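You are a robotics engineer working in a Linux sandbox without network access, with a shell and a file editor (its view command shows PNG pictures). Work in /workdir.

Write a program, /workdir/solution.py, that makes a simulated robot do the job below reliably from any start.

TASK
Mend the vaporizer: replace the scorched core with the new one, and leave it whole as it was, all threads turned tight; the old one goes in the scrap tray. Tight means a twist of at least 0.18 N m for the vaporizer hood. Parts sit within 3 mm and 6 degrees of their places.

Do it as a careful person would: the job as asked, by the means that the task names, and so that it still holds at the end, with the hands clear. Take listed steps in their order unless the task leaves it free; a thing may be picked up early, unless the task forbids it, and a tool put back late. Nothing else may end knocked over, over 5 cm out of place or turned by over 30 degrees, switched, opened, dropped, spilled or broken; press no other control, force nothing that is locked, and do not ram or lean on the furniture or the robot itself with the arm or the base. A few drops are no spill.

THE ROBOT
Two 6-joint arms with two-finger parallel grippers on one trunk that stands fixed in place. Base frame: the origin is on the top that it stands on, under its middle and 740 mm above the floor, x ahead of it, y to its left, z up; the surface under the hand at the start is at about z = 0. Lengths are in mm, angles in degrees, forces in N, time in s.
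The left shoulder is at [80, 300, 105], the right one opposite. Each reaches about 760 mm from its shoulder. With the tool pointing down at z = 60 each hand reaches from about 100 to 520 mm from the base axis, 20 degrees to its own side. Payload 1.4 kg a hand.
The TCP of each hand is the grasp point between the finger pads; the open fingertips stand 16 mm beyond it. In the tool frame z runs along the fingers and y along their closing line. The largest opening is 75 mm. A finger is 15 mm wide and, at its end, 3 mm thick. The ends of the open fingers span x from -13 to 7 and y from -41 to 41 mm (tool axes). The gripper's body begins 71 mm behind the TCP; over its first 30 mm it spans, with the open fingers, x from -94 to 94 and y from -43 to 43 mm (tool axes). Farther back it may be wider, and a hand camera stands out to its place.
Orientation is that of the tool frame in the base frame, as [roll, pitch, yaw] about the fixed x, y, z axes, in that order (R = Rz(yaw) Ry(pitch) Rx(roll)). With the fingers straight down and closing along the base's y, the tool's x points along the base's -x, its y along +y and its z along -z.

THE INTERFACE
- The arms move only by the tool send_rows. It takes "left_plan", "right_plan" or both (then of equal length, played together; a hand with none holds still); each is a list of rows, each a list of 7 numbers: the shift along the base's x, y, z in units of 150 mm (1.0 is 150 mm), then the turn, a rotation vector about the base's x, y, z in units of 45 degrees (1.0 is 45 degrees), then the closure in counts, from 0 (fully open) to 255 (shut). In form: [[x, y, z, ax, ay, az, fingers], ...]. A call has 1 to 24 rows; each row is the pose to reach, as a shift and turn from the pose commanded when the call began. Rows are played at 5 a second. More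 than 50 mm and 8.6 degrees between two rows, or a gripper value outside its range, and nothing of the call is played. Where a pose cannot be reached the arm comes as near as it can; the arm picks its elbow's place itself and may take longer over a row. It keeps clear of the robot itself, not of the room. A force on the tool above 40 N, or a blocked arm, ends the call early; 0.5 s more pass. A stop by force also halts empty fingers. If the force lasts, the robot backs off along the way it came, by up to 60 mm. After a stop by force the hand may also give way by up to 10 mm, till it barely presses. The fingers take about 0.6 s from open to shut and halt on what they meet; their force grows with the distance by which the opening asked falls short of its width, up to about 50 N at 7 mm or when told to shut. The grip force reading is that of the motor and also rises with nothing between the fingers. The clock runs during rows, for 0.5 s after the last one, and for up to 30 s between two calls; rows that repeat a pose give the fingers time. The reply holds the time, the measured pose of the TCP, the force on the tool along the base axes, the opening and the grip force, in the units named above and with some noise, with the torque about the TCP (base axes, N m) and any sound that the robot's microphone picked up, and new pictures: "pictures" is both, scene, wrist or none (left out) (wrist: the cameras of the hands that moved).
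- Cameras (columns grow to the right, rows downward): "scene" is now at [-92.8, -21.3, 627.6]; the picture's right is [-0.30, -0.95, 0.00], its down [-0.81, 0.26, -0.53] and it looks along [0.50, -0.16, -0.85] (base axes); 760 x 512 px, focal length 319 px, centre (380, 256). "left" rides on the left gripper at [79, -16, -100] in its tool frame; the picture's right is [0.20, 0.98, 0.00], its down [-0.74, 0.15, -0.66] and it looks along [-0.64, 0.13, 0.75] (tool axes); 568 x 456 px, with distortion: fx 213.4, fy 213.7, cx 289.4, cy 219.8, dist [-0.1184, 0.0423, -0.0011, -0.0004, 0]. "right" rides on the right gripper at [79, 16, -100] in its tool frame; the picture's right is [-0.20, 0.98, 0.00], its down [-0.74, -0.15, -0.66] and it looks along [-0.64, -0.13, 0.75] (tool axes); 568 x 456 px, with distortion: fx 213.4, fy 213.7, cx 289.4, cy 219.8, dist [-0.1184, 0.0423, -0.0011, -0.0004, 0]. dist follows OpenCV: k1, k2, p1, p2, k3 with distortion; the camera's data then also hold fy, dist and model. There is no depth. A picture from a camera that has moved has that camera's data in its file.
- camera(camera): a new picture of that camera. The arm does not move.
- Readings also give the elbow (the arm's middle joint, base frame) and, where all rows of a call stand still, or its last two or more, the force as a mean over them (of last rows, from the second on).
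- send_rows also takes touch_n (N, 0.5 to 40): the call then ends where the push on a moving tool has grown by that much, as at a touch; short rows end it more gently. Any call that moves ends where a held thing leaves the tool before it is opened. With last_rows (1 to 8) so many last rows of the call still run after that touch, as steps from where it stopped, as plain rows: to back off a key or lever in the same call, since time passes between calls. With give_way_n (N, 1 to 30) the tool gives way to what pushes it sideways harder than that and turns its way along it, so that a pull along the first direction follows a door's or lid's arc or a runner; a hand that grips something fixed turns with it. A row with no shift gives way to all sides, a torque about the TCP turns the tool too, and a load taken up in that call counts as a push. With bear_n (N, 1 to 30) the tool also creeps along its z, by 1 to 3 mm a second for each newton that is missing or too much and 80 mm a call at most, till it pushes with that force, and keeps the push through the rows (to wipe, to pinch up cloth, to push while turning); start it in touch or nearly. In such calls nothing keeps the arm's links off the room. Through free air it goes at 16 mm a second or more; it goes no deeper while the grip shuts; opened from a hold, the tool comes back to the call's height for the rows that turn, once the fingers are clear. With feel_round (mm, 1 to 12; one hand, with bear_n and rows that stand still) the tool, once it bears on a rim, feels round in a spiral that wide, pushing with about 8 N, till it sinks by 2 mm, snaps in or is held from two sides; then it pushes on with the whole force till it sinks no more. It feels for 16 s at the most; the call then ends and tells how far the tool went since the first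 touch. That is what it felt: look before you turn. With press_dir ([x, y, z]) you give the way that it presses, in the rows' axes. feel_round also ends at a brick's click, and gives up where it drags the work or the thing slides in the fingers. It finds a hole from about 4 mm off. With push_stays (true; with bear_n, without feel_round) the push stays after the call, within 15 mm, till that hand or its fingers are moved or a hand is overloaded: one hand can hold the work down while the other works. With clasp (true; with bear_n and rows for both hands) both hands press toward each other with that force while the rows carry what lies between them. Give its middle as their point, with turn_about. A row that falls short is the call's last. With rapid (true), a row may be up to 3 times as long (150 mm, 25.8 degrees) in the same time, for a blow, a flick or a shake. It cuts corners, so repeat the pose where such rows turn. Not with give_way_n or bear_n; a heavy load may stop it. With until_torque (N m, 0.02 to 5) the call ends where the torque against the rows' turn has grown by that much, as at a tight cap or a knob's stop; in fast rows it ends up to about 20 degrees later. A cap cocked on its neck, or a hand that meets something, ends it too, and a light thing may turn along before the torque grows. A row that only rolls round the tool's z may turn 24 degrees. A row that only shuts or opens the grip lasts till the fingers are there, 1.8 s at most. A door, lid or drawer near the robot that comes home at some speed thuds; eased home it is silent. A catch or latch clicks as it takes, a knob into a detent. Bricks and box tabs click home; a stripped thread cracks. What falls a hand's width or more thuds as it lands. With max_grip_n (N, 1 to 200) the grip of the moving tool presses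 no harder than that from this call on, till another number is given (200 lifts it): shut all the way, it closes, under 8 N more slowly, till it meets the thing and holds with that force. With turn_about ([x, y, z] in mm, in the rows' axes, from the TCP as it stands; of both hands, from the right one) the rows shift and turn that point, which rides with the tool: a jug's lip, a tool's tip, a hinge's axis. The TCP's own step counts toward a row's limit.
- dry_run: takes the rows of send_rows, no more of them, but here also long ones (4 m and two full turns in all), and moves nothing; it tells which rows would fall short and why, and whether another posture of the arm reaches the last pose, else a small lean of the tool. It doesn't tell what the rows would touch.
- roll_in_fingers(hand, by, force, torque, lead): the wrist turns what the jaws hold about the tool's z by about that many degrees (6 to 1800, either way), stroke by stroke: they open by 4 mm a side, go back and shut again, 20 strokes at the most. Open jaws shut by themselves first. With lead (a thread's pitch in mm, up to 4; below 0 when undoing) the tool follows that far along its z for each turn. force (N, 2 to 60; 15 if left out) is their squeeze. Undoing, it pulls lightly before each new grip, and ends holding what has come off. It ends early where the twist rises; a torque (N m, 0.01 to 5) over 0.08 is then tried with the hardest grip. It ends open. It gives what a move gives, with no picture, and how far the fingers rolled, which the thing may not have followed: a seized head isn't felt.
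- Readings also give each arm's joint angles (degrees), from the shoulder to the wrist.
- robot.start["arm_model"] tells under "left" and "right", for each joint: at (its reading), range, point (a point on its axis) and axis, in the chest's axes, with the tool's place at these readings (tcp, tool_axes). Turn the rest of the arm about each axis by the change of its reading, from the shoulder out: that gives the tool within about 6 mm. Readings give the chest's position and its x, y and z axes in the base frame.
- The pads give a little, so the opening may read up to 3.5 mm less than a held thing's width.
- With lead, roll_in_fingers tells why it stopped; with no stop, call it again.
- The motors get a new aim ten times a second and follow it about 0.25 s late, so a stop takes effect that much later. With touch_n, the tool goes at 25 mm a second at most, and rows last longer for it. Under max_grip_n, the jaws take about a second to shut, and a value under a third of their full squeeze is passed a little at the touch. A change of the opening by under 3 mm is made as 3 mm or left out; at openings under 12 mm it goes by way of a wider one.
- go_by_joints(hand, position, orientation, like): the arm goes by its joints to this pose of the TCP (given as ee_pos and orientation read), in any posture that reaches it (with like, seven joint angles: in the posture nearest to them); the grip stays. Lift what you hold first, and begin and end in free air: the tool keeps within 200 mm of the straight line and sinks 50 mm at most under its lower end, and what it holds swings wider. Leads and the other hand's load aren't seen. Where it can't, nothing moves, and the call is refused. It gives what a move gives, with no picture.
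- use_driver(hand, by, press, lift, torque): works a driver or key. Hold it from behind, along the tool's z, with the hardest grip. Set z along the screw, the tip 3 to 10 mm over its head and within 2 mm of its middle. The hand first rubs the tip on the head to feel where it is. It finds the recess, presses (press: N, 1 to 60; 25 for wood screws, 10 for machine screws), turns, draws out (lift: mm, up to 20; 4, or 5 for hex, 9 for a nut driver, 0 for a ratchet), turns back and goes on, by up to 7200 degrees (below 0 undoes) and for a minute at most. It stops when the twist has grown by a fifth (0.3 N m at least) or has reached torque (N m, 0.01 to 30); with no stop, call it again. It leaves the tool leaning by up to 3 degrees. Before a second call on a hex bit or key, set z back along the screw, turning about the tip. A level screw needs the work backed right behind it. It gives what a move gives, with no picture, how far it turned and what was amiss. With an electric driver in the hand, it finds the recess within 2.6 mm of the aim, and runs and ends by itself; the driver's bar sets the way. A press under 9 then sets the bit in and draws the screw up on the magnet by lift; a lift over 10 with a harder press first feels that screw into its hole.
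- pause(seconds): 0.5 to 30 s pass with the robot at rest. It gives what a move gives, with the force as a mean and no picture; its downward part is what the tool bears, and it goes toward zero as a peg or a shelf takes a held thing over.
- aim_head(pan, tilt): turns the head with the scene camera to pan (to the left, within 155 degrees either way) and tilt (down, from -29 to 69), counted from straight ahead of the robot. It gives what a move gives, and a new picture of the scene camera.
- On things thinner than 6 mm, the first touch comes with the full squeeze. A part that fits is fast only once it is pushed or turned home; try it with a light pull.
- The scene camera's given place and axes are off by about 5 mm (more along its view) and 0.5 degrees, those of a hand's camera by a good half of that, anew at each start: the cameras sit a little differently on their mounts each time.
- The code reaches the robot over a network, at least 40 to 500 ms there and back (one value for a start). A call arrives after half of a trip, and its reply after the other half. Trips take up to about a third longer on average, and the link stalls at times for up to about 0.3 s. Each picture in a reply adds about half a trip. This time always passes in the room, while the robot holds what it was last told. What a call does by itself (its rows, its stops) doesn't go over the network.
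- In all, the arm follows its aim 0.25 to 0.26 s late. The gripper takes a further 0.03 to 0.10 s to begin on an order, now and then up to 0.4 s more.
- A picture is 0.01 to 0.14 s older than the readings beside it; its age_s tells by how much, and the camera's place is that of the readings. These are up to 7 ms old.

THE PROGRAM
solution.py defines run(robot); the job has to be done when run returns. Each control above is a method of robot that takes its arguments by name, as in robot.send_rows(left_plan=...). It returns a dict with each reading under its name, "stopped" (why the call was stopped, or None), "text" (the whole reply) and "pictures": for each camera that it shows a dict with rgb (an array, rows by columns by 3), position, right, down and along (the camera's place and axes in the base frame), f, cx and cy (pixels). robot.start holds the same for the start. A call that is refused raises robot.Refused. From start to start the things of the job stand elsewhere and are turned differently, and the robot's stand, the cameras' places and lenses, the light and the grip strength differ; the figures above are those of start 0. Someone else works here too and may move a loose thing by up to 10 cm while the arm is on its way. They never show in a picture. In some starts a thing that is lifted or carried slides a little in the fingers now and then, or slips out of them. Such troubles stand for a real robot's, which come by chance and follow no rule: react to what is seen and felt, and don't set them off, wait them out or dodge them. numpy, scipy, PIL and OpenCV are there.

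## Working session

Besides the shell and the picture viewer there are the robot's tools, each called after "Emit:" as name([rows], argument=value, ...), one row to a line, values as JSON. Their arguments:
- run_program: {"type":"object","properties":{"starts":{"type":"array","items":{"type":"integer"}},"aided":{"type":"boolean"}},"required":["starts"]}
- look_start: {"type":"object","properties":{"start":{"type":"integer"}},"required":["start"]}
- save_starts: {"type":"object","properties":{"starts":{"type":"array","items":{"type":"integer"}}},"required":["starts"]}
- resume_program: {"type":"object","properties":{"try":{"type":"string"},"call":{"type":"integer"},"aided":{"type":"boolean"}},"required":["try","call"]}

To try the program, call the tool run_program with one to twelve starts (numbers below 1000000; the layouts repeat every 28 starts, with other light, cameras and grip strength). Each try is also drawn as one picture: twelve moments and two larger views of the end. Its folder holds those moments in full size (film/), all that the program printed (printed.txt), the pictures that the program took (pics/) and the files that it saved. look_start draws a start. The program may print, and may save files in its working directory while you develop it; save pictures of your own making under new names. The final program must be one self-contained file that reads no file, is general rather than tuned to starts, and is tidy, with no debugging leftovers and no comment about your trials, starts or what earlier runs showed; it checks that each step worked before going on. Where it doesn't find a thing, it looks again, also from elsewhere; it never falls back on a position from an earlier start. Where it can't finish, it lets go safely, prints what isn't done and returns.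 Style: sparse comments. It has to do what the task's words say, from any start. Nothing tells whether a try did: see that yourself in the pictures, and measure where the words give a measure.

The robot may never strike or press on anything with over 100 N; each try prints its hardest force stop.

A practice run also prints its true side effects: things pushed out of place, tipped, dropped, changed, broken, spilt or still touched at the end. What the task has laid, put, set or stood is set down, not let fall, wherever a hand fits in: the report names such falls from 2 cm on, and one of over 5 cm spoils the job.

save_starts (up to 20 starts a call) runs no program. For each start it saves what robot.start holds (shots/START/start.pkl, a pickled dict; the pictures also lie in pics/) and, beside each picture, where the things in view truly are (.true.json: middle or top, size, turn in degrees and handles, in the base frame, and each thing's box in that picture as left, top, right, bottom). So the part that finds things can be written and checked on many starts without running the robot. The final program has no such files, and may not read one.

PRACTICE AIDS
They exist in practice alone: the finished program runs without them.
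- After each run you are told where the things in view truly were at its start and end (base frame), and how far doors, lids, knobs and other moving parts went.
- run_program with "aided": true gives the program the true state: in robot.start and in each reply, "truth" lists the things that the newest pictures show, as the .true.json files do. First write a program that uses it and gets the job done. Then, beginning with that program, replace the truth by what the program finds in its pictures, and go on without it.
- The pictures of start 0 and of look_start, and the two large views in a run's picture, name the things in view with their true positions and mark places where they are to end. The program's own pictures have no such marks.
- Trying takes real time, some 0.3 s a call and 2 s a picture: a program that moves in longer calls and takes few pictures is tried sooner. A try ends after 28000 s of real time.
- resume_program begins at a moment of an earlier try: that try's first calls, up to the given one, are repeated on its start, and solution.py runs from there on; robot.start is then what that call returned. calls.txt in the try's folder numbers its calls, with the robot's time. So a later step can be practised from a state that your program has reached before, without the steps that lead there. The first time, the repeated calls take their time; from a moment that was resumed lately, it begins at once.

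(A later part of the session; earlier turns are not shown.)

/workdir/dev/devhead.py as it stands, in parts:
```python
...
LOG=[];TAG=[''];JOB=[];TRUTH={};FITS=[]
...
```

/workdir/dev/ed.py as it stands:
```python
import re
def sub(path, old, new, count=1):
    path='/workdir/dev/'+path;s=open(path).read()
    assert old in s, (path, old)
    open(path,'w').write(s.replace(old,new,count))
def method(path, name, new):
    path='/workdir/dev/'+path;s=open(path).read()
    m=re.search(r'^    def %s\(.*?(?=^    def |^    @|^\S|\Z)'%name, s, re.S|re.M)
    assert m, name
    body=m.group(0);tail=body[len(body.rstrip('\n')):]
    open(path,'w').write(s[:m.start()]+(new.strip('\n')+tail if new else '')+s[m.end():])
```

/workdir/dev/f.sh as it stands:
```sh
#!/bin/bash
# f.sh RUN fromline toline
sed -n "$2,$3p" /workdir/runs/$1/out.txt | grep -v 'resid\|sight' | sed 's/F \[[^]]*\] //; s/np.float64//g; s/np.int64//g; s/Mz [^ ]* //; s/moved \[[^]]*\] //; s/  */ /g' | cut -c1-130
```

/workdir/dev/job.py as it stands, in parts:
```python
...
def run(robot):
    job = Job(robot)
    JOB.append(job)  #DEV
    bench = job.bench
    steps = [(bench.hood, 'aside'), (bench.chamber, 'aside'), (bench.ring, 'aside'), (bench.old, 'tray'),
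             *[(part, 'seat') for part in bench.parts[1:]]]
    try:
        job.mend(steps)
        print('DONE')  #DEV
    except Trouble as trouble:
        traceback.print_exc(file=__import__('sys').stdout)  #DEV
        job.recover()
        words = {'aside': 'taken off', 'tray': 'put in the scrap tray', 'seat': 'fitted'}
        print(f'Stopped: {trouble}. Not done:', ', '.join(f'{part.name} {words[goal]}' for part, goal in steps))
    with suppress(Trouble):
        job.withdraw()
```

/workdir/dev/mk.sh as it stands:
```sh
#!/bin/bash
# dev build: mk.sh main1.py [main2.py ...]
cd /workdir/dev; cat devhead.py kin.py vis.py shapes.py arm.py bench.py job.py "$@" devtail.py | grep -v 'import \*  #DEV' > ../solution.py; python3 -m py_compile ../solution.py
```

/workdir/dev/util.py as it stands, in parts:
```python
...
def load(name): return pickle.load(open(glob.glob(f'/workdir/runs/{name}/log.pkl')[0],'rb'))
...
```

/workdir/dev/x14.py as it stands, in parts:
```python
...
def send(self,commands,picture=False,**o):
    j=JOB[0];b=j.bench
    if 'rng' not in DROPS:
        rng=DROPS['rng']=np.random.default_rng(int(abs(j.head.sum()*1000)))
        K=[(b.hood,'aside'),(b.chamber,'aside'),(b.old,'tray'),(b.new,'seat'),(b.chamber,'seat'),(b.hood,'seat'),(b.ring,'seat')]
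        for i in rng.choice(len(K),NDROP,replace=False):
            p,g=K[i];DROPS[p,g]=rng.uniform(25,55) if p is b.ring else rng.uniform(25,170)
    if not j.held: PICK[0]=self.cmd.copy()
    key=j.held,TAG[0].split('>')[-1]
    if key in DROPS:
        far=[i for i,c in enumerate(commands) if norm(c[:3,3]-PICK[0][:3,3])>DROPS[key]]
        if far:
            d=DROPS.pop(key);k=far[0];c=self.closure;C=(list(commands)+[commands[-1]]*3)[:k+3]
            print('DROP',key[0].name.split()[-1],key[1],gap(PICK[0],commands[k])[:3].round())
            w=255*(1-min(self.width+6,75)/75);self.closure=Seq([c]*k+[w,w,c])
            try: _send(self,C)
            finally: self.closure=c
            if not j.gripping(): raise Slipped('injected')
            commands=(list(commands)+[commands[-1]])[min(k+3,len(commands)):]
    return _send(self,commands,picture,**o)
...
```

Emit:
run_program(starts=[254,273,200,201,202,203,205,206,212,214,222,223])

```text
start 254: the program ran to its end; ended at 550 s after 186 calls; force stops 0; side effects: none; picture: runs/037_start254/film.png
truly, at the start (base frame, mm): desk vaporizer middle [403.0, 181.0, 38.0], turned -105.0 degrees; new core middle [259.0, 128.0, 20.0], turned -161.0 degrees; mouthpiece middle [403.0, 181.0, 173.0], turned -105.0 degrees; vaporizer hood middle [403.0, 181.0, 110.0], turned -105.0 degrees; scrap tray inside top [348.0, -134.0, 4.0], turned -134.0 degrees; scrap tray middle [348.0, -134.0, 11.0], turned -134.0 degrees; leaflet middle [614.0, 415.0, 133.0], turned -86.0 degrees; vape box middle [670.0, -340.0, 11.0], turned -56.0 degrees; tissue box middle [670.0, -130.0, 63.0], turned -71.0 degrees
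truly, at the end (base frame, mm): desk vaporizer middle [403.0, 181.0, 38.0], turned -105.0 degrees; mouthpiece middle [403.0, 182.0, 173.0], turned -82.0 degrees; vaporizer hood middle [403.0, 181.0, 110.0], turned -83.0 degrees; scorched core middle [353.0, -132.0, 24.0], turned -139.0 degrees; scrap tray inside top [348.0, -134.0, 4.0], turned -134.0 degrees; leaflet middle [614.0, 415.0, 133.0], turned -86.0 degrees; scrap tray middle [348.0, -134.0, 11.0], turned -134.0 degrees
cpu 56 DONE |

start 273: the program ran to its end; ended at 624 s after 226 calls; force stops 0; side effects: none; picture: runs/037_start273/film.png
truly, at the start (base frame, mm): desk vaporizer middle [247.0, 272.0, 38.0], turned -133.0 degrees; new core middle [177.0, 131.0, 20.0], turned -143.0 degrees; screen cap middle [248.0, 272.0, 133.0], turned -133.0 degrees; mouthpiece middle [432.0, 242.0, 11.0], turned -113.0 degrees; vaporizer hood middle [247.0, 272.0, 110.0], turned -132.0 degrees; scrap tray inside top [339.0, -127.0, 4.0], turned -56.0 degrees; scrap tray middle [339.0, -127.0, 11.0], turned -56.0 degrees; vape box middle [620.0, -240.0, 11.0], turned -56.0 degrees; leaflet middle [515.0, 480.0, 133.0], turned -106.0 degrees; tissue box middle [620.0, -30.0, 63.0], turned -71.0 degrees; flower tin middle [620.0, -590.0, 23.0], turned -125.0 degrees
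truly, at the end (base frame, mm): desk vaporizer middle [246.0, 275.0, 38.0], turned -135.0 degrees; mouthpiece middle [246.0, 275.0, 173.0], turned 102.0 degrees; vaporizer hood middle [246.0, 275.0, 110.0], turned -111.0 degrees; scorched core middle [351.0, -124.0, 24.0], turned -177.0 degrees; scrap tray inside top [339.0, -127.0, 4.0], turned -56.0 degrees; leaflet middle [519.0, 487.0, 133.0], turned -106.0 degrees; scrap tray middle [339.0, -127.0, 11.0], turned -56.0 degrees; aroma pod middle [335.0, -785.0, 24.0], turned -90.0 degrees
cpu 68 DONE |

start 200: the program ran to its end; ended at 651 s after 216 calls; force stops 0; side effects: none; picture: runs/037_start200/film.png
truly, at the start (base frame, mm): desk vaporizer middle [182.0, -177.0, 38.0], turned -78.0 degrees; new core middle [315.0, -31.0, 20.0], turned -176.0 degrees; mouthpiece middle [182.0, -177.0, 173.0], turned -78.0 degrees; vaporizer hood middle [182.0, -177.0, 110.0], turned -78.0 degrees; scrap tray inside top [230.0, -413.0, 4.0], turned -77.0 degrees; leaflet middle [529.0, 182.0, 133.0], turned -78.0 degrees; scrap tray middle [230.0, -413.0, 11.0], turned -77.0 degrees; tissue box middle [620.0, -380.0, 63.0], turned -71.0 degrees; vape box middle [620.0, -590.0, 11.0], turned -56.0 degrees
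truly, at the end (base frame, mm): desk vaporizer middle [181.0, -177.0, 38.0], turned -78.0 degrees; mouthpiece middle [181.0, -177.0, 173.0], turned -51.0 degrees; vaporizer hood middle [181.0, -177.0, 110.0], turned -51.0 degrees; scorched core middle [231.0, -413.0, 24.0], turned -160.0 degrees; scrap tray inside top [230.0, -413.0, 4.0], turned -77.0 degrees; leaflet middle [529.0, 182.0, 133.0], turned -78.0 degrees; scrap tray middle [230.0, -413.0, 11.0], turned -77.0 degrees; tissue box middle [620.0, -380.0, 63.0], turned -71.0 degrees
cpu 66 DONE |

start 201: the program ran to its end; ended at 552 s after 185 calls; force stops 0; side effects: none; picture: runs/037_start201/film.png
truly, at the start (base frame, mm): desk vaporizer middle [247.0, -109.0, 38.0], turned -145.0 degrees; new core middle [405.0, -88.0, 20.0], turned -81.0 degrees; mouthpiece middle [247.0, -109.0, 173.0], turned -145.0 degrees; vaporizer hood middle [247.0, -109.0, 110.0], turned -145.0 degrees; scrap tray inside top [414.0, -356.0, 4.0], turned -108.0 degrees; scrap tray middle [414.0, -356.0, 11.0], turned -108.0 degrees; tissue box middle [670.0, -330.0, 63.0], turned -71.0 degrees; leaflet middle [585.0, 61.0, 133.0], turned -89.0 degrees; vape box middle [670.0, -540.0, 11.0], turned -56.0 degrees
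truly, at the end (base frame, mm): desk vaporizer middle [247.0, -109.0, 38.0], turned -145.0 degrees; mouthpiece middle [248.0, -109.0, 173.0], turned -121.0 degrees; vaporizer hood middle [247.0, -109.0, 110.0], turned -122.0 degrees; scorched core middle [413.0, -354.0, 24.0], turned 180.0 degrees; scrap tray inside top [414.0, -356.0, 4.0], turned -108.0 degrees; leaflet middle [585.0, 61.0, 133.0], turned -89.0 degrees; scrap tray middle [414.0, -356.0, 11.0], turned -108.0 degrees
cpu 55 DONE |

start 202: the program ran to its end; ended at 557 s after 188 calls; force stops 0; side effects: none; picture: runs/037_start202/film.png
truly, at the start (base frame, mm): desk vaporizer middle [243.0, -171.0, 38.0], turned -132.0 degrees; mouthpiece middle [243.0, -171.0, 173.0], turned -132.0 degrees; vaporizer hood middle [243.0, -171.0, 110.0], turned -132.0 degrees; scrap tray inside top [464.0, -513.0, 4.0], turned -116.0 degrees; leaflet middle [495.0, 186.0, 133.0], turned -75.0 degrees; scrap tray middle [464.0, -513.0, 11.0], turned -116.0 degrees; tissue box middle [670.0, -430.0, 63.0], turned -71.0 degrees
truly, at the end (base frame, mm): desk vaporizer middle [243.0, -171.0, 38.0], turned -132.0 degrees; mouthpiece middle [243.0, -171.0, 173.0], turned -100.0 degrees; vaporizer hood middle [243.0, -171.0, 110.0], turned -100.0 degrees; scorched core middle [469.0, -513.0, 24.0], turned 161.0 degrees; scrap tray inside top [464.0, -513.0, 4.0], turned -116.0 degrees; leaflet middle [495.0, 186.0, 133.0], turned -75.0 degrees; scrap tray middle [464.0, -513.0, 11.0], turned -116.0 degrees
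cpu 56 DONE |

start 203: the program ran to its end; ended at 812 s after 266 calls; force stops 0; side effects: none; picture: runs/037_start203/film.png
truly, at the start (base frame, mm): desk vaporizer middle [305.0, -177.0, 38.0], turned 9.0 degrees; new core middle [468.0, -396.0, 20.0], turned 54.0 degrees; mouthpiece middle [305.0, -177.0, 173.0], turned 9.0 degrees; vaporizer hood middle [305.0, -177.0, 110.0], turned 9.0 degrees; scrap tray inside top [541.0, -284.0, 4.0], turned 132.0 degrees; scrap tray middle [541.0, -284.0, 11.0], turned 132.0 degrees; leaflet middle [457.0, 68.0, 133.0], turned -49.0 degrees; tissue box middle [778.0, -184.0, 63.0], turned -26.0 degrees
truly, at the end (base frame, mm): desk vaporizer middle [305.0, -177.0, 38.0], turned 9.0 degrees; mouthpiece middle [306.0, -177.0, 173.0], turned 57.0 degrees; vaporizer hood middle [305.0, -177.0, 110.0], turned -165.0 degrees; scorched core middle [541.0, -285.0, 24.0], turned -16.0 degrees; scrap tray inside top [541.0, -284.0, 4.0], turned 132.0 degrees; leaflet middle [457.0, 68.0, 133.0], turned -49.0 degrees; scrap tray middle [541.0, -284.0, 11.0], turned 132.0 degrees
cpu 155 held thing left tool | DONE |

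start 205: the program ran to its end; ended at 598 s after 190 calls; force stops 0; side effects: none; picture: runs/037_start205/film.png
truly, at the start (base frame, mm): desk vaporizer middle [305.0, -175.0, 38.0], turned -148.0 degrees; new core middle [394.0, -336.0, 20.0], turned -81.0 degrees; mouthpiece middle [305.0, -175.0, 173.0], turned -148.0 degrees; vaporizer hood middle [305.0, -175.0, 110.0], turned -148.0 degrees; scrap tray inside top [341.0, -503.0, 4.0], turned 113.0 degrees; scrap tray middle [341.0, -503.0, 11.0], turned 113.0 degrees; leaflet middle [605.0, -122.0, 133.0], turned -84.0 degrees; tissue box middle [670.0, -530.0, 63.0], turned -71.0 degrees
truly, at the end (base frame, mm): desk vaporizer middle [305.0, -175.0, 38.0], turned -149.0 degrees; mouthpiece middle [305.0, -175.0, 173.0], turned -126.0 degrees; vaporizer hood middle [305.0, -175.0, 110.0], turned -125.0 degrees; scorched core middle [343.0, -504.0, 24.0], turned 153.0 degrees; scrap tray inside top [341.0, -503.0, 4.0], turned 113.0 degrees; scrap tray middle [341.0, -503.0, 11.0], turned 113.0 degrees
cpu 55 DONE |

start 206: the program ran to its end; ended at 575 s after 207 calls; force stops 0; side effects: none; picture: runs/037_start206/film.png
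truly, at the start (base frame, mm): desk vaporizer middle [217.0, 198.0, 38.0], turned -86.0 degrees; new core middle [404.0, -52.0, 20.0], turned 82.0 degrees; mouthpiece middle [217.0, 198.0, 173.0], turned -86.0 degrees; vaporizer hood middle [217.0, 198.0, 110.0], turned -86.0 degrees; scrap tray inside top [439.0, -228.0, 4.0], turned -87.0 degrees; scrap tray middle [439.0, -228.0, 11.0], turned -87.0 degrees; leaflet middle [599.0, 279.0, 133.0], turned -87.0 degrees; vape box middle [670.0, -340.0, 11.0], turned -56.0 degrees; tissue box middle [670.0, -130.0, 63.0], turned -71.0 degrees
truly, at the end (base frame, mm): desk vaporizer middle [215.0, 200.0, 38.0], turned -88.0 degrees; mouthpiece middle [214.0, 200.0, 173.0], turned -61.0 degrees; vaporizer hood middle [215.0, 200.0, 110.0], turned -62.0 degrees; scorched core middle [442.0, -218.0, 24.0], turned -146.0 degrees; scrap tray inside top [439.0, -228.0, 4.0], turned -87.0 degrees; scrap tray middle [439.0, -228.0, 11.0], turned -87.0 degrees; leaflet middle [599.0, 279.0, 133.0], turned -87.0 degrees
cpu 74 DONE |

start 212: the program ran to its end; ended at 641 s after 193 calls; force stops 0; side effects: none; picture: runs/037_start212/film.png
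truly, at the start (base frame, mm): desk vaporizer middle [202.0, 192.0, 38.0], turned -75.0 degrees; new core middle [347.0, 213.0, 20.0], turned 20.0 degrees; mouthpiece middle [202.0, 192.0, 173.0], turned -75.0 degrees; vaporizer hood middle [202.0, 192.0, 110.0], turned -75.0 degrees; scrap tray inside top [211.0, -86.0, 4.0], turned -4.0 degrees; vape box middle [570.0, -240.0, 11.0], turned -56.0 degrees; leaflet middle [471.0, 573.0, 133.0], turned -78.0 degrees; scrap tray middle [211.0, -86.0, 11.0], turned -4.0 degrees; tissue box middle [570.0, -30.0, 63.0], turned -71.0 degrees; flower tin middle [570.0, -590.0, 23.0], turned -125.0 degrees
truly, at the end (base frame, mm): desk vaporizer middle [202.0, 192.0, 38.0], turned -75.0 degrees; mouthpiece middle [202.0, 193.0, 173.0], turned -50.0 degrees; vaporizer hood middle [202.0, 192.0, 110.0], turned -50.0 degrees; scorched core middle [211.0, -86.0, 24.0], turned -104.0 degrees; scrap tray inside top [211.0, -86.0, 4.0], turned -4.0 degrees; vape box middle [570.0, -240.0, 11.0], turned -56.0 degrees; scrap tray middle [211.0, -86.0, 11.0], turned -4.0 degrees; leaflet middle [471.0, 573.0, 133.0], turned -78.0 degrees; tissue box middle [570.0, -30.0, 63.0], turned -71.0 degrees; flower tin middle [570.0, -590.0, 23.0], turned -125.0 degrees
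cpu 60 DONE |

start 214: the program ran to its end; ended at 576 s after 192 calls; force stops 0; side effects: none; picture: runs/037_start214/film.png
truly, at the start (base frame, mm): desk vaporizer middle [358.0, 262.0, 38.0], turned -60.0 degrees; new core middle [408.0, 120.0, 20.0], turned 125.0 degrees; mouthpiece middle [358.0, 262.0, 173.0], turned -60.0 degrees; vaporizer hood middle [358.0, 262.0, 110.0], turned -60.0 degrees; scrap tray inside top [441.0, -81.0, 4.0], turned -106.0 degrees; scrap tray middle [441.0, -81.0, 11.0], turned -106.0 degrees; vape box middle [670.0, -240.0, 11.0], turned -56.0 degrees; leaflet middle [587.0, 554.0, 133.0], turned -94.0 degrees; tissue box middle [670.0, -30.0, 63.0], turned -71.0 degrees; flower tin middle [670.0, -590.0, 23.0], turned -125.0 degrees
truly, at the end (base frame, mm): desk vaporizer middle [358.0, 263.0, 38.0], turned -60.0 degrees; mouthpiece middle [357.0, 262.0, 173.0], turned -33.0 degrees; vaporizer hood middle [358.0, 263.0, 110.0], turned -33.0 degrees; scorched core middle [442.0, -81.0, 24.0], turned -99.0 degrees; scrap tray inside top [441.0, -81.0, 4.0], turned -106.0 degrees; scrap tray middle [441.0, -81.0, 11.0], turned -106.0 degrees; vape box middle [670.0, -240.0, 11.0], turned -56.0 degrees; tissue box middle [670.0, -30.0, 63.0], turned -71.0 degrees; leaflet middle [587.0, 554.0, 133.0], turned -94.0 degrees; flower tin middle [670.0, -590.0, 23.0], turned -125.0 degrees
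cpu 61 DONE |

start 222: the program ran to its end; ended at 548 s after 187 calls; force stops 0; side effects: none; picture: runs/037_start222/film.png
truly, at the start (base frame, mm): desk vaporizer middle [231.0, -139.0, 38.0], turned -53.0 degrees; new core middle [314.0, -283.0, 20.0], turned 141.0 degrees; mouthpiece middle [231.0, -139.0, 173.0], turned -53.0 degrees; vaporizer hood middle [231.0, -139.0, 110.0], turned -53.0 degrees; scrap tray inside top [232.0, -421.0, 4.0], turned -40.0 degrees; scrap tray middle [232.0, -421.0, 11.0], turned -40.0 degrees; tissue box middle [620.0, -480.0, 63.0], turned -71.0 degrees; leaflet middle [539.0, -26.0, 133.0], turned -94.0 degrees
truly, at the end (base frame, mm): desk vaporizer middle [231.0, -139.0, 38.0], turned -53.0 degrees; mouthpiece middle [231.0, -139.0, 173.0], turned -22.0 degrees; vaporizer hood middle [231.0, -139.0, 110.0], turned -25.0 degrees; scorched core middle [234.0, -420.0, 24.0], turned -132.0 degrees; scrap tray inside top [232.0, -421.0, 4.0], turned -40.0 degrees; scrap tray middle [232.0, -421.0, 11.0], turned -40.0 degrees; leaflet middle [539.0, -26.0, 133.0], turned -94.0 degrees; tissue box middle [620.0, -480.0, 63.0], turned -71.0 degrees
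cpu 54 DONE |

start 223: the program ran to its end; ended at 534 s after 185 calls; force stops 0; side effects: none; picture: runs/037_start223/film.png
truly, at the start (base frame, mm): desk vaporizer middle [316.0, 325.0, 38.0], turned -75.0 degrees; new core middle [349.0, 149.0, 20.0], turned 169.0 degrees; mouthpiece middle [317.0, 324.0, 173.0], turned -79.0 degrees; vaporizer hood middle [316.0, 325.0, 110.0], turned -75.0 degrees; scrap tray inside top [385.0, -134.0, 4.0], turned -66.0 degrees; scrap tray middle [385.0, -134.0, 11.0], turned -66.0 degrees; leaflet middle [553.0, 492.0, 133.0], turned -89.0 degrees; vape box middle [670.0, -240.0, 11.0], turned -56.0 degrees; tissue box middle [670.0, -30.0, 63.0], turned -71.0 degrees; flower tin middle [670.0, -590.0, 23.0], turned -125.0 degrees
truly, at the end (base frame, mm): desk vaporizer middle [316.0, 325.0, 38.0], turned -75.0 degrees; mouthpiece middle [317.0, 325.0, 173.0], turned -53.0 degrees; vaporizer hood middle [316.0, 325.0, 110.0], turned -49.0 degrees; scorched core middle [387.0, -137.0, 24.0], turned -132.0 degrees; scrap tray inside top [385.0, -134.0, 4.0], turned -66.0 degrees; leaflet middle [553.0, 492.0, 133.0], turned -89.0 degrees; scrap tray middle [385.0, -134.0, 11.0], turned -66.0 degrees; aroma pod middle [385.0, -785.0, 24.0], turned -90.0 degrees
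cpu 55 DONE |
```

```bash
cd /workdir; mkdir -p dev/old/v37; cp dev/{kin,vis,shapes,arm,bench,job}.py dev/old/v37/; grep -H 'TIGHT' runs/037*/out.txt | cut -c10-70; grep -H 'travel' runs/037*/out.txt | awk '$5<4 || $3>80' | cut -c10-90; n=$(grep -n MISHAP runs/037_start203/out.txt | cut -d: -f1); dev/f.sh 037_start203 $((n-6)) $((n+400)) | grep 'fit.*any\|plan\|MISHAP\|FISH' | head -50
```

```text
start200/out.txt:>> TIGHT 62.66756547577371 0.68
start201/out.txt:>> TIGHT 62.68718217106051 0.63
start202/out.txt:>> TIGHT 63.004985076481745 0.6
start203/out.txt:>> TIGHT 62.762671691176806 0.66
start205/out.txt:>> TIGHT 62.3775109018208 0.73
start206/out.txt:>> TIGHT 62.47040253423202 0.53
start212/out.txt:>> TIGHT 62.45911221794177 0.49
start214/out.txt:>> TIGHT 62.360581867221754 0.59
start222/out.txt:>> TIGHT 62.64377791979963 0.55
start223/out.txt:>> TIGHT 62.340704202444456 0.49
start254/out.txt:>> TIGHT 62.264227974783466 0.5
start273/out.txt:>> TIGHT 63.120568085005345 0.55
start212/out.txt:   travel 131.0 clear 26.3 rows 11
MISHAP stopped in row 4 (right hand): the held thing left the tool; the commanded pose is now the measured one
 fit vaporizer hood 5.17 any 1 [ 253.7 -336.2 26.6] tilt 90.7 moved [ -57.3 11.9 -127.2]
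 fit vaporizer hood 14.38 any 1 [ 253.3 -334.5 28.2] tilt 89.5 moved [-0.4 1.7 1.6]
 fit mouthpiece 5.81 any 1 [ 160.5 -333. 9. ] tilt 101.2 moved [-31.5 -7.8 -19.5]
 fit mouthpiece 13.67 any 1 [ 159.9 -330.9 13.8] tilt 102.1 moved [-0.6 2.1 4.8]
 fit vaporizer hood 16.41 any 1 [ 253.2 -334.6 28.4] tilt 89.5 moved [-0.1 -0.1 0.1]
 fit screen cap 13.04 any 1 [ 305.9 -180. 134.4] tilt 1.4 moved [-0.2 0. 0.1]
 fit vaporizer hood 16.13 any 1 [ 253.2 -334.1 28.1] tilt 89.5 moved [-0. 0.6 -0.3]
 plan vaporizer hood 22.8 (62, (-88), (-10.0), (86.0), (90.0), array([ 311.38, -314.12, 27.1 ]))
 fit vaporizer hood 14.79 any 1 [ 303.9 -359.7 27.1] tilt 89.2 moved [-0.5 1.1 -0.9]
 plan vaporizer hood 2.3 (62, (56), (-93.0), (-34.0), (0.0), array([ 308., -362., 0.]))
 fit vaporizer hood 13.96 any 1 [ 309.6 -362.6 48.7] tilt 0.0 moved [-0.3 0.5 0.4]
 plan vaporizer hood 1.1 (69, 20, (-14.0), (26.0), (0.0), array([ 307.01, -179.2 , 71. ]))
 fit vaporizer hood 14.9 any 1 [ 304.8 -178.9 111.7] tilt 0.7 moved [-0.9 0.6 0.1]
 fit mouthpiece 15.35 any 1 [ 159.7 -330. 13.1] tilt 101.2 moved [-0.2 1. -0.7]
 plan mouthpiece inf None
 plan mouthpiece inf None
FISH mouthpiece 10.3 40.90675055427208 ((-76.72843474051658), (165.0))
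 fit mouthpiece 14.78 any 1 [ 302. -358.8 11.7] tilt 101.6 moved [1.8 3.1 0.8]
 plan mouthpiece 16.2 (23, (84), (83.0), (26.0), (0.0), array([ 305.64, -179.47, 146. ]))
 fit mouthpiece 13.91 any 1 [ 307.8 -179.7 173. ] tilt 2.0 moved [-0.5 -0.7 5.2]
```

```bash
cd /workdir; cat > tmp/t3.py <<'E'
import glob,re
import numpy as np
n=0
for f in sorted(glob.glob('/workdir/runs/0[23]*/out.txt')):
    L=open(f).read().split('\n');run=f.split('/')[-2]
    if int(run[:3])<27: continue
    n+=1;last=-99
    for i,l in enumerate(L):
        if l.startswith('MISHAP'): last=i
        m=re.match(r'\s+fit (.*?) (-?[\d.]+) any \d \[(.*?)\].*moved \[(.*?)\]',l)
        if m and last<0 and i>35 and float(m[2])>0:
            d=np.array(m[4].split(),float)
            if np.hypot(*d[:2])>14: print(run,i,m[1],m[2],m[3],d)
print(n)
E
./py tmp/t3.py; grep -h MISHAP runs/0{27,29,30,35,37}*/out.txt | sed 's/stopped in row.*hand)//' | cut -c1-60 | sort | uniq -c | sort -rn
```

```text
027_start113 236 herb chamber 1.3  627.6 -419.    19.1 [ 353.9 -104.7    2.9]
027_start113 240 herb chamber 0.52  645.5 -400.9   20.5 [18.  18.   1.5]
027_start113 241 herb chamber 0.52  645.5 -400.9   20.5 [18.  18.   1.5]
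027_start113 243 herb chamber 1.31   49.7 -367.7   19.9 [-577.9   51.3    0.8]
027_start117 173 scrap tray 0.65  401.3 -356.1   11.  [-13.4  -5.5   0. ]
029_start124 148 seal ring 1.53 287.2 -97.9 103.5 [-40.  -28.7  39.4]
029_start126 177 scorched core 0.25  316.1 -424.2   23.2 [-13.   13.5  -0. ]
029_start126 183 scorched core 0.72  319.3 -427.3   24.3 [-9.8 10.4  1. ]
029_start126 187 scorched core 0.76  326.2 -441.8   24.7 [  6.9 -14.6   0.4]
029_start126 194 scorched core 0.28 226.2 -68.1  20.4 [-100.   373.7   -4.3]
029_start126 200 scorched core 0.75  314.9 -422.3   25.3 [-11.3  19.6   0.6]
029_start126 204 scorched core 0.52  324.7 -440.9   23.2 [  9.8 -18.6  -2.1]
029_start126 205 scorched core 0.52  324.7 -440.9   23.2 [  9.8 -18.6  -2.1]
029_start126 208 scorched core 0.53  324.7 -440.9   23.2 [ 10.6 -16.    0.7]
029_start126 209 scorched core 0.53  324.7 -440.9   23.2 [ 10.6 -16.    0.7]
029_start126 215 scorched core 0.47  333.  -443.1   23.2 [ 18.9 -18.1   0.7]
029_start126 221 scorched core 0.2  325.4 -445.2   22.  [ 11.3 -20.2  -0.5]
029_start126 225 scorched core 0.53  325.9 -442.4   25.2 [ 10.6 -14.7   2.5]
029_start127 150 seal ring 1.09 335.7 -97.1 102.1 [-20.  -48.6  40.9]
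029_start127 274 seal ring 1.21 335.9 -97.5 103.3 [-18.7 -49.   33.8]
029_start129 144 seal ring 1.32  344.8 -132.5  101.3 [-46.7 -26.3  39.9]
029_start129 165 seal ring 1.42  366.1 -167.8   62.2 [-20.4 -62.   -8.9]
029_start129 202 new core 0.97  389.6 -594.2   22.3 [-39.6 -72.9   1.1]
029_start134 159 scrap tray 0.74  350.4 -368.6   11.  [-18.  -13.5   0. ]
029_start135 180 new core 1.33  337.8 -104.3   20.9 [ 11.3 -59.4  -0.3]
030_start136 38 scrap tray 2.97  461.6 -478.3   11.  [ 461.6 -478.3    0. ]
030_start136 40 scrap tray 6.17  449.2 -507.    11.  [ 449.2 -507.     0. ]
030_start136 42 new core 2.98  259.3 -401.1   16.4 [ 259.3 -401.1   -4.1]
030_start136 44 new core 4.52  246.5 -415.9   19.9 [ 246.5 -415.9   -0.6]
030_start136 172 seal ring 13.93  260.1 -132.9  103.8 [-27.4 -46.   39.5]
030_start136 212 scrap tray 13.51  449.1 -522.3   11.  [ -0.  -15.3   0. ]
030_start141 148 seal ring 12.34  300.4 -141.1  103.9 [-21.  -49.4  38.4]
030_start158 173 new core 10.19 352.4  96.   21.9 [-54.5 -20.6  -0.9]
030_start161 114 mouthpiece 4.88 432.2 244.   14.9 [  88.5  101.  -103.2]
031_start152 181 new core 7.96  251.4 -329.5   21.2 [70.8 15.7 -0.7]
031_start189 101 mouthpiece 4.92 428.3 242.1  14.8 [  91.3  114.3 -101.8]
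032_start217 100 mouthpiece 6.73 429.7 242.   13.2 [  85.3   91.3 -101.7]
033_start198 36 new core 5.11 249.8 130.2  20.3 [ 2.498e+02  1.302e+02 -2.000e-01]
034_start217 100 mouthpiece 6.9 430.9 241.1  13.1 [  86.1   96.6 -102. ]
035_start182 145 seal ring 11.51  246.8 -144.3   93.2 [-50.8 -17.   29.1]
035_start185 144 seal ring 13.32  342.9 -133.8  103.3 [-43.3 -27.3  36.8]
035_start245 100 mouthpiece 7.4 428.5 242.5  11.9 [  84.9   98.6 -100.8]
036_start188 172 scrap tray 10.79  184.9 -429.4   11.  [14.   3.7  0. ]
036_start193 169 scrap tray 12.3  345.  -431.7   11.  [-24.5 -13.3   0. ]
036_start217 119 mouthpiece 6.86 430.  240.4  13.3 [  85.3   96.6 -101.8]
036_start226 123 herb chamber 0.74 257.3 352.2  19.7 [-146.   168.5  -94.3]
036_start226 170 seal ring 0.11 400.9 231.4  76.8 [ -3.8  48.6 -15.2]
037_start200 162 seal ring 13.78  186.7 -179.5  103.3 [-17.7 -46.2  39.6]
037_start201 165 scrap tray 8.97  399.8 -354.4   11.  [-14.4  -3.    0. ]
037_start206 149 seal ring 13.18 208.2 202.1 103.8 [-36.9  34.7  41.5]
037_start206 197 scrap tray 7.17  419.2 -211.9   11.  [-23.3  19.5   0. ]
037_start212 182 new core 7.28 340.3 161.3  20.2 [ -4.9 -55.1   0.2]
037_start214 182 new core 10.62 352.7  96.   22.2 [-54.1 -21.   -0.6]
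037_start273 119 mouthpiece 6.76 430.5 244.1  14.1 [  84.4   92.2 -101.2]
124
     15 MISHAP the fingers missed the scorched core
     12 MISHAP the fingers missed the mouthpiece
     10 MISHAP the right arm cannot reach [  50. -364.  260.]
     10 MISHAP the fingers missed the new core
      7 MISHAP : the held thing left the tool; the commanded pose is
      5 MISHAP the seal ring is not in the fingers
      3 MISHAP something came along with the part
      2 MISHAP the vaporizer is not where it was
      2 MISHAP the left arm cannot reach [445. 211. 124.]
      2 MISHAP the left arm cannot reach [427. 140. 122.]
      2 MISHAP the left arm cannot reach [427. 140. 121.]
      2 MISHAP the left arm cannot reach [426. 140. 122.]
      1 MISHAP the new core is not in the fingers
      1 MISHAP the left arm cannot reach [427. 140. 119.]
      1 MISHAP the left arm cannot reach [426. 140. 132.]
      1 MISHAP the left arm cannot reach [426. 140. 125.]
      1 MISHAP the left arm cannot reach [426. 140. 123.]
      1 MISHAP the left arm cannot reach [426. 140. 121.]
      1 MISHAP something is in the way under the seal ring
```

```bash
cd /workdir; cat > tmp/t4.py <<'E'
import glob,re,pickle
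import numpy as np
for f in sorted(glob.glob('/workdir/runs/0[23]*/out.txt')):
    L=open(f).read().split('\n');run=f.split('/')[-2]
    if int(run[:3])<27: continue
    for i,l in enumerate(L):
        if l.startswith('MISHAP') and ('left the tool' in l or 'not in the fingers' in l) and not any(x.startswith('DROP') for x in L[i-6:i]):
            p=[x for x in L[:i] if x[:1].isdigit()][-1].split('lag')[0]
            print('REAL',run,p,l[7:50] if 'fingers' in l else '')
        if l.startswith('DROP hood'):
            call=int(L[i+1].split()[0]) if L[i+1][:1].isdigit() else None
            try: s,LOG=pickle.load(open(f.replace('out.txt','log.pkl'),'rb'))
            except Exception: continue
            T={}
            for x in LOG[call:call+40]:
                for t in x['r'].get('truth',[]) if x['r'].get('pictures') else []:
                    if t['name'] in('mouthpiece','vaporizer hood'): T.setdefault(t['name'][:2],[int(v) for v in t['centre']]+[t['tilt']])
            print('HOOD',run,l[10:15],LOG[call-1]['pose'][:3,3].round(),T,'DONE' in L)
E
./py tmp/t4.py | sort
```

```text
HOOD 031_start144 seat  [ 356. -190.  161.] {'mo': [404, -181, 11, 100], 'va': [341, -165, 48, 0]} False
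HOOD 031_start145 aside [ 231. -115.  258.] {'mo': [-318, 935, -729, 100], 'va': [247, -109, 119, 0]} False
HOOD 031_start147 seat  [ 304. -345.  124.] {'mo': [117, -157, 11, 100], 'va': [250, -320, 27, 90]} False
HOOD 031_start149 aside [ 306. -176.  211.] {'mo': [385, 107, 11, 100], 'va': [305, -175, 119, 0]} False
HOOD 031_start152 seat  [154.  -6.  98.] {'mo': [118, 286, -729, 100], 'va': [157, -14, 48, 0]} False
HOOD 031_start153 seat  [192. -29. 102.] {'mo': [192, -31, 111, 0], 'va': [192, -31, 48, 0]} True
HOOD 031_start156 aside [194. 198. 224.] {'mo': [212, -7, 11, 100], 'va': [202, 192, 119, 0]} True
REAL 027_start118 73 ring>aside [ 286.3 -170.5   92.3]  the seal ring is not in the fingers
REAL 027_start118 84 ring>aside [ 236.4 -221.7   87.5]  the seal ring is not in the fingers
REAL 027_start119 73 ring>aside [ 308.8 -178.4  132.3]  the seal ring is not in the fingers
REAL 027_start120 69 ring>aside [318.5 -94.1  93.1]  the seal ring is not in the fingers
REAL 027_start121 72 ring>aside [ 310.3 -173.9  133.3]  the seal ring is not in the fingers
REAL 029_start125 79 core>tray [ 312.4 -141.5  125.8]  
REAL 029_start131 106 core>seat [ 480.7 -219.6   49.5]  the new core is not in the fingers
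REAL 029_start131 93 core>seat [ 449.3 -146.3  186.6]  
REAL 029_start133 43 hood>aside [239.2 273.9 192. ]  
REAL 029_start135 136 hood>seat [ 321.9 -202.   175.3]  
REAL 030_start142 56 chamber>aside [353.7 209.2 178.1]  
REAL 030_start158 121 hood>seat [285.3 415.  173.2]  
REAL 031_start145 122 core>seat [382.4 -85.3  69.3]  
REAL 031_start149 55 hood>aside [231.6 -28.4 135.6]  Traceback (most recent call last):
  File "/workdir/tmp/t4.py", line 15, in <module>
    for x in LOG[call:call+40]:
                      ~~~~^~~
TypeError: unsupported operand type(s) for +: 'NoneType' and 'int'
```

```bash
cd /workdir; sed -i 's/call=int(L\[i+1\].split()\[0\]) if L\[i+1\]\[:1\].isdigit() else None/call=int([x for x in L[i:] if x[:1].isdigit()][0].split()[0])/' tmp/t4.py; ./py tmp/t4.py | sort | grep -v ' 02[79]_\| 03[01]_'
```

```text
Traceback (most recent call last):
  File "/workdir/tmp/t4.py", line 11, in <module>
    call=int([x for x in L[i:] if x[:1].isdigit()][0].split()[0])
             ~~~~~~~~~~~~~~~~~~~~~~~~~~~~~~~~~~~~~^^^
IndexError: list index out of range
```

```bash
cd /workdir; sed -i 's/if int(run\[:3\])<27: continue/if int(run[:3])<33: continue/' tmp/t4.py; ./py tmp/t4.py | sort
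```

```text
HOOD 033_start159 aside [ 294. -172.  285.] {'mo': [293, -165, 182, 0], 'va': [293, -165, 119, 0]} True
HOOD 033_start163 aside [ 189. -103.  281.] {'mo': [207, -99, 182, 0], 'va': [207, -99, 119, 0]} False
HOOD 033_start175 aside [ 309. -181.  229.] {'mo': [358, -2, 11, 100], 'va': [305, -177, 119, 0]} True
HOOD 033_start177 aside [ 308. -175.  228.] {'mo': [306, -175, 182, 0], 'va': [305, -175, 119, 0]} True
HOOD 033_start198 aside [393. 186. 225.] {'mo': [403, 182, 182, 0], 'va': [403, 181, 119, 0]} False
HOOD 034_start160 aside [221.  -4. 216.] {'mo': [168, -349, 11, 100], 'va': [212, -85, 27, 90]} True
HOOD 034_start166 aside [157.  26. 217.] {'mo': [38, -207, 66, 104], 'va': [81, -19, 27, 90]} False
HOOD 034_start168 seat  [197.   8. 242.] {'mo': [11, -257, 11, 100], 'va': [134, -45, 27, 90]} False
HOOD 034_start169 seat  [212.  -7. 191.] {'mo': [69, 233, -729, 100], 'va': [166, -56, 27, 90]} False
HOOD 034_start171 aside [ 289. -143.  223.] {'mo': [412, 11, 11, 100], 'va': [290, -146, 119, 0]} True
HOOD 034_start174 aside [ 350. -298.  216.] {'mo': [137, -188, 11, 100], 'va': [389, -269, 27, 90]} False
HOOD 036_start166 aside [318.  -8. 222.] {'mo': [469, 1396, -729, 100], 'va': [366, 209, 27, 90]} False
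HOOD 036_start168 seat  [262.  10. 237.] {'mo': [306, 406, 11, 100], 'va': [305, 100, 27, 90]} False
HOOD 036_start174 aside [ 348. -306.  238.] {'mo': [115, -287, 11, 100], 'va': [231, -422, 27, 90]} False
HOOD 036_start193 seat  [ 419. -203.  174.] {'mo': [422, -196, 111, 0], 'va': [423, -196, 48, 0]} True
REAL 033_start154 115 ring>seat [ 258.8 -156.1  190.6]  
REAL 033_start157 125 chamber>seat [ 340.3 -132.6  138.1]  the herb chamber is not in the fingers
REAL 033_start198 114 core>tray [397.9 -44.8 196.9]  
REAL 034_start178 167 core>seat [367.7  82.7  52.5]  
REAL 036_start166 102 core>tray [ 219.8 -140.6  127.2]  
REAL 036_start191 58 chamber>aside [ 202.2 -109.3  193.8]  
REAL 036_start191 66 chamber>aside [ 213.4 -120.8  197.4]  
REAL 036_start193 162 hood>seat [ 410.9 -206.   185.9]  
REAL 037_start203 147 hood>seat [ 308.7 -347.9  180.5]  
```

```bash
cd /workdir/dev; cat > /tmp/e.py <<'E'
from ed import *
sub('job.py',"""    steps = [(bench.hood, 'aside'), (bench.chamber, 'aside'), (bench.ring, 'aside'), (bench.old, 'tray'),
             *[(part, 'seat') for part in bench.parts[1:]]]
""","""    steps = [(part, 'aside') for part in (bench.mouth, bench.hood, bench.chamber, bench.ring)]
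    steps += [(bench.old, 'tray')] + [(part, 'seat') for part in bench.parts[1:]]
""")
E
/workdir/py /tmp/e.py; sed 's/for i in rng.choice(len(K),NDROP,replace=False):/K=[(b.hood,"aside"),(b.hood,"seat"),(b.mouth,"aside"),(b.mouth,"seat")]\n        for i in (rng.integers(2),2+rng.integers(2)):/' x14.py > x15.py; ./mk.sh x15.py
```

```text
(no output)
```

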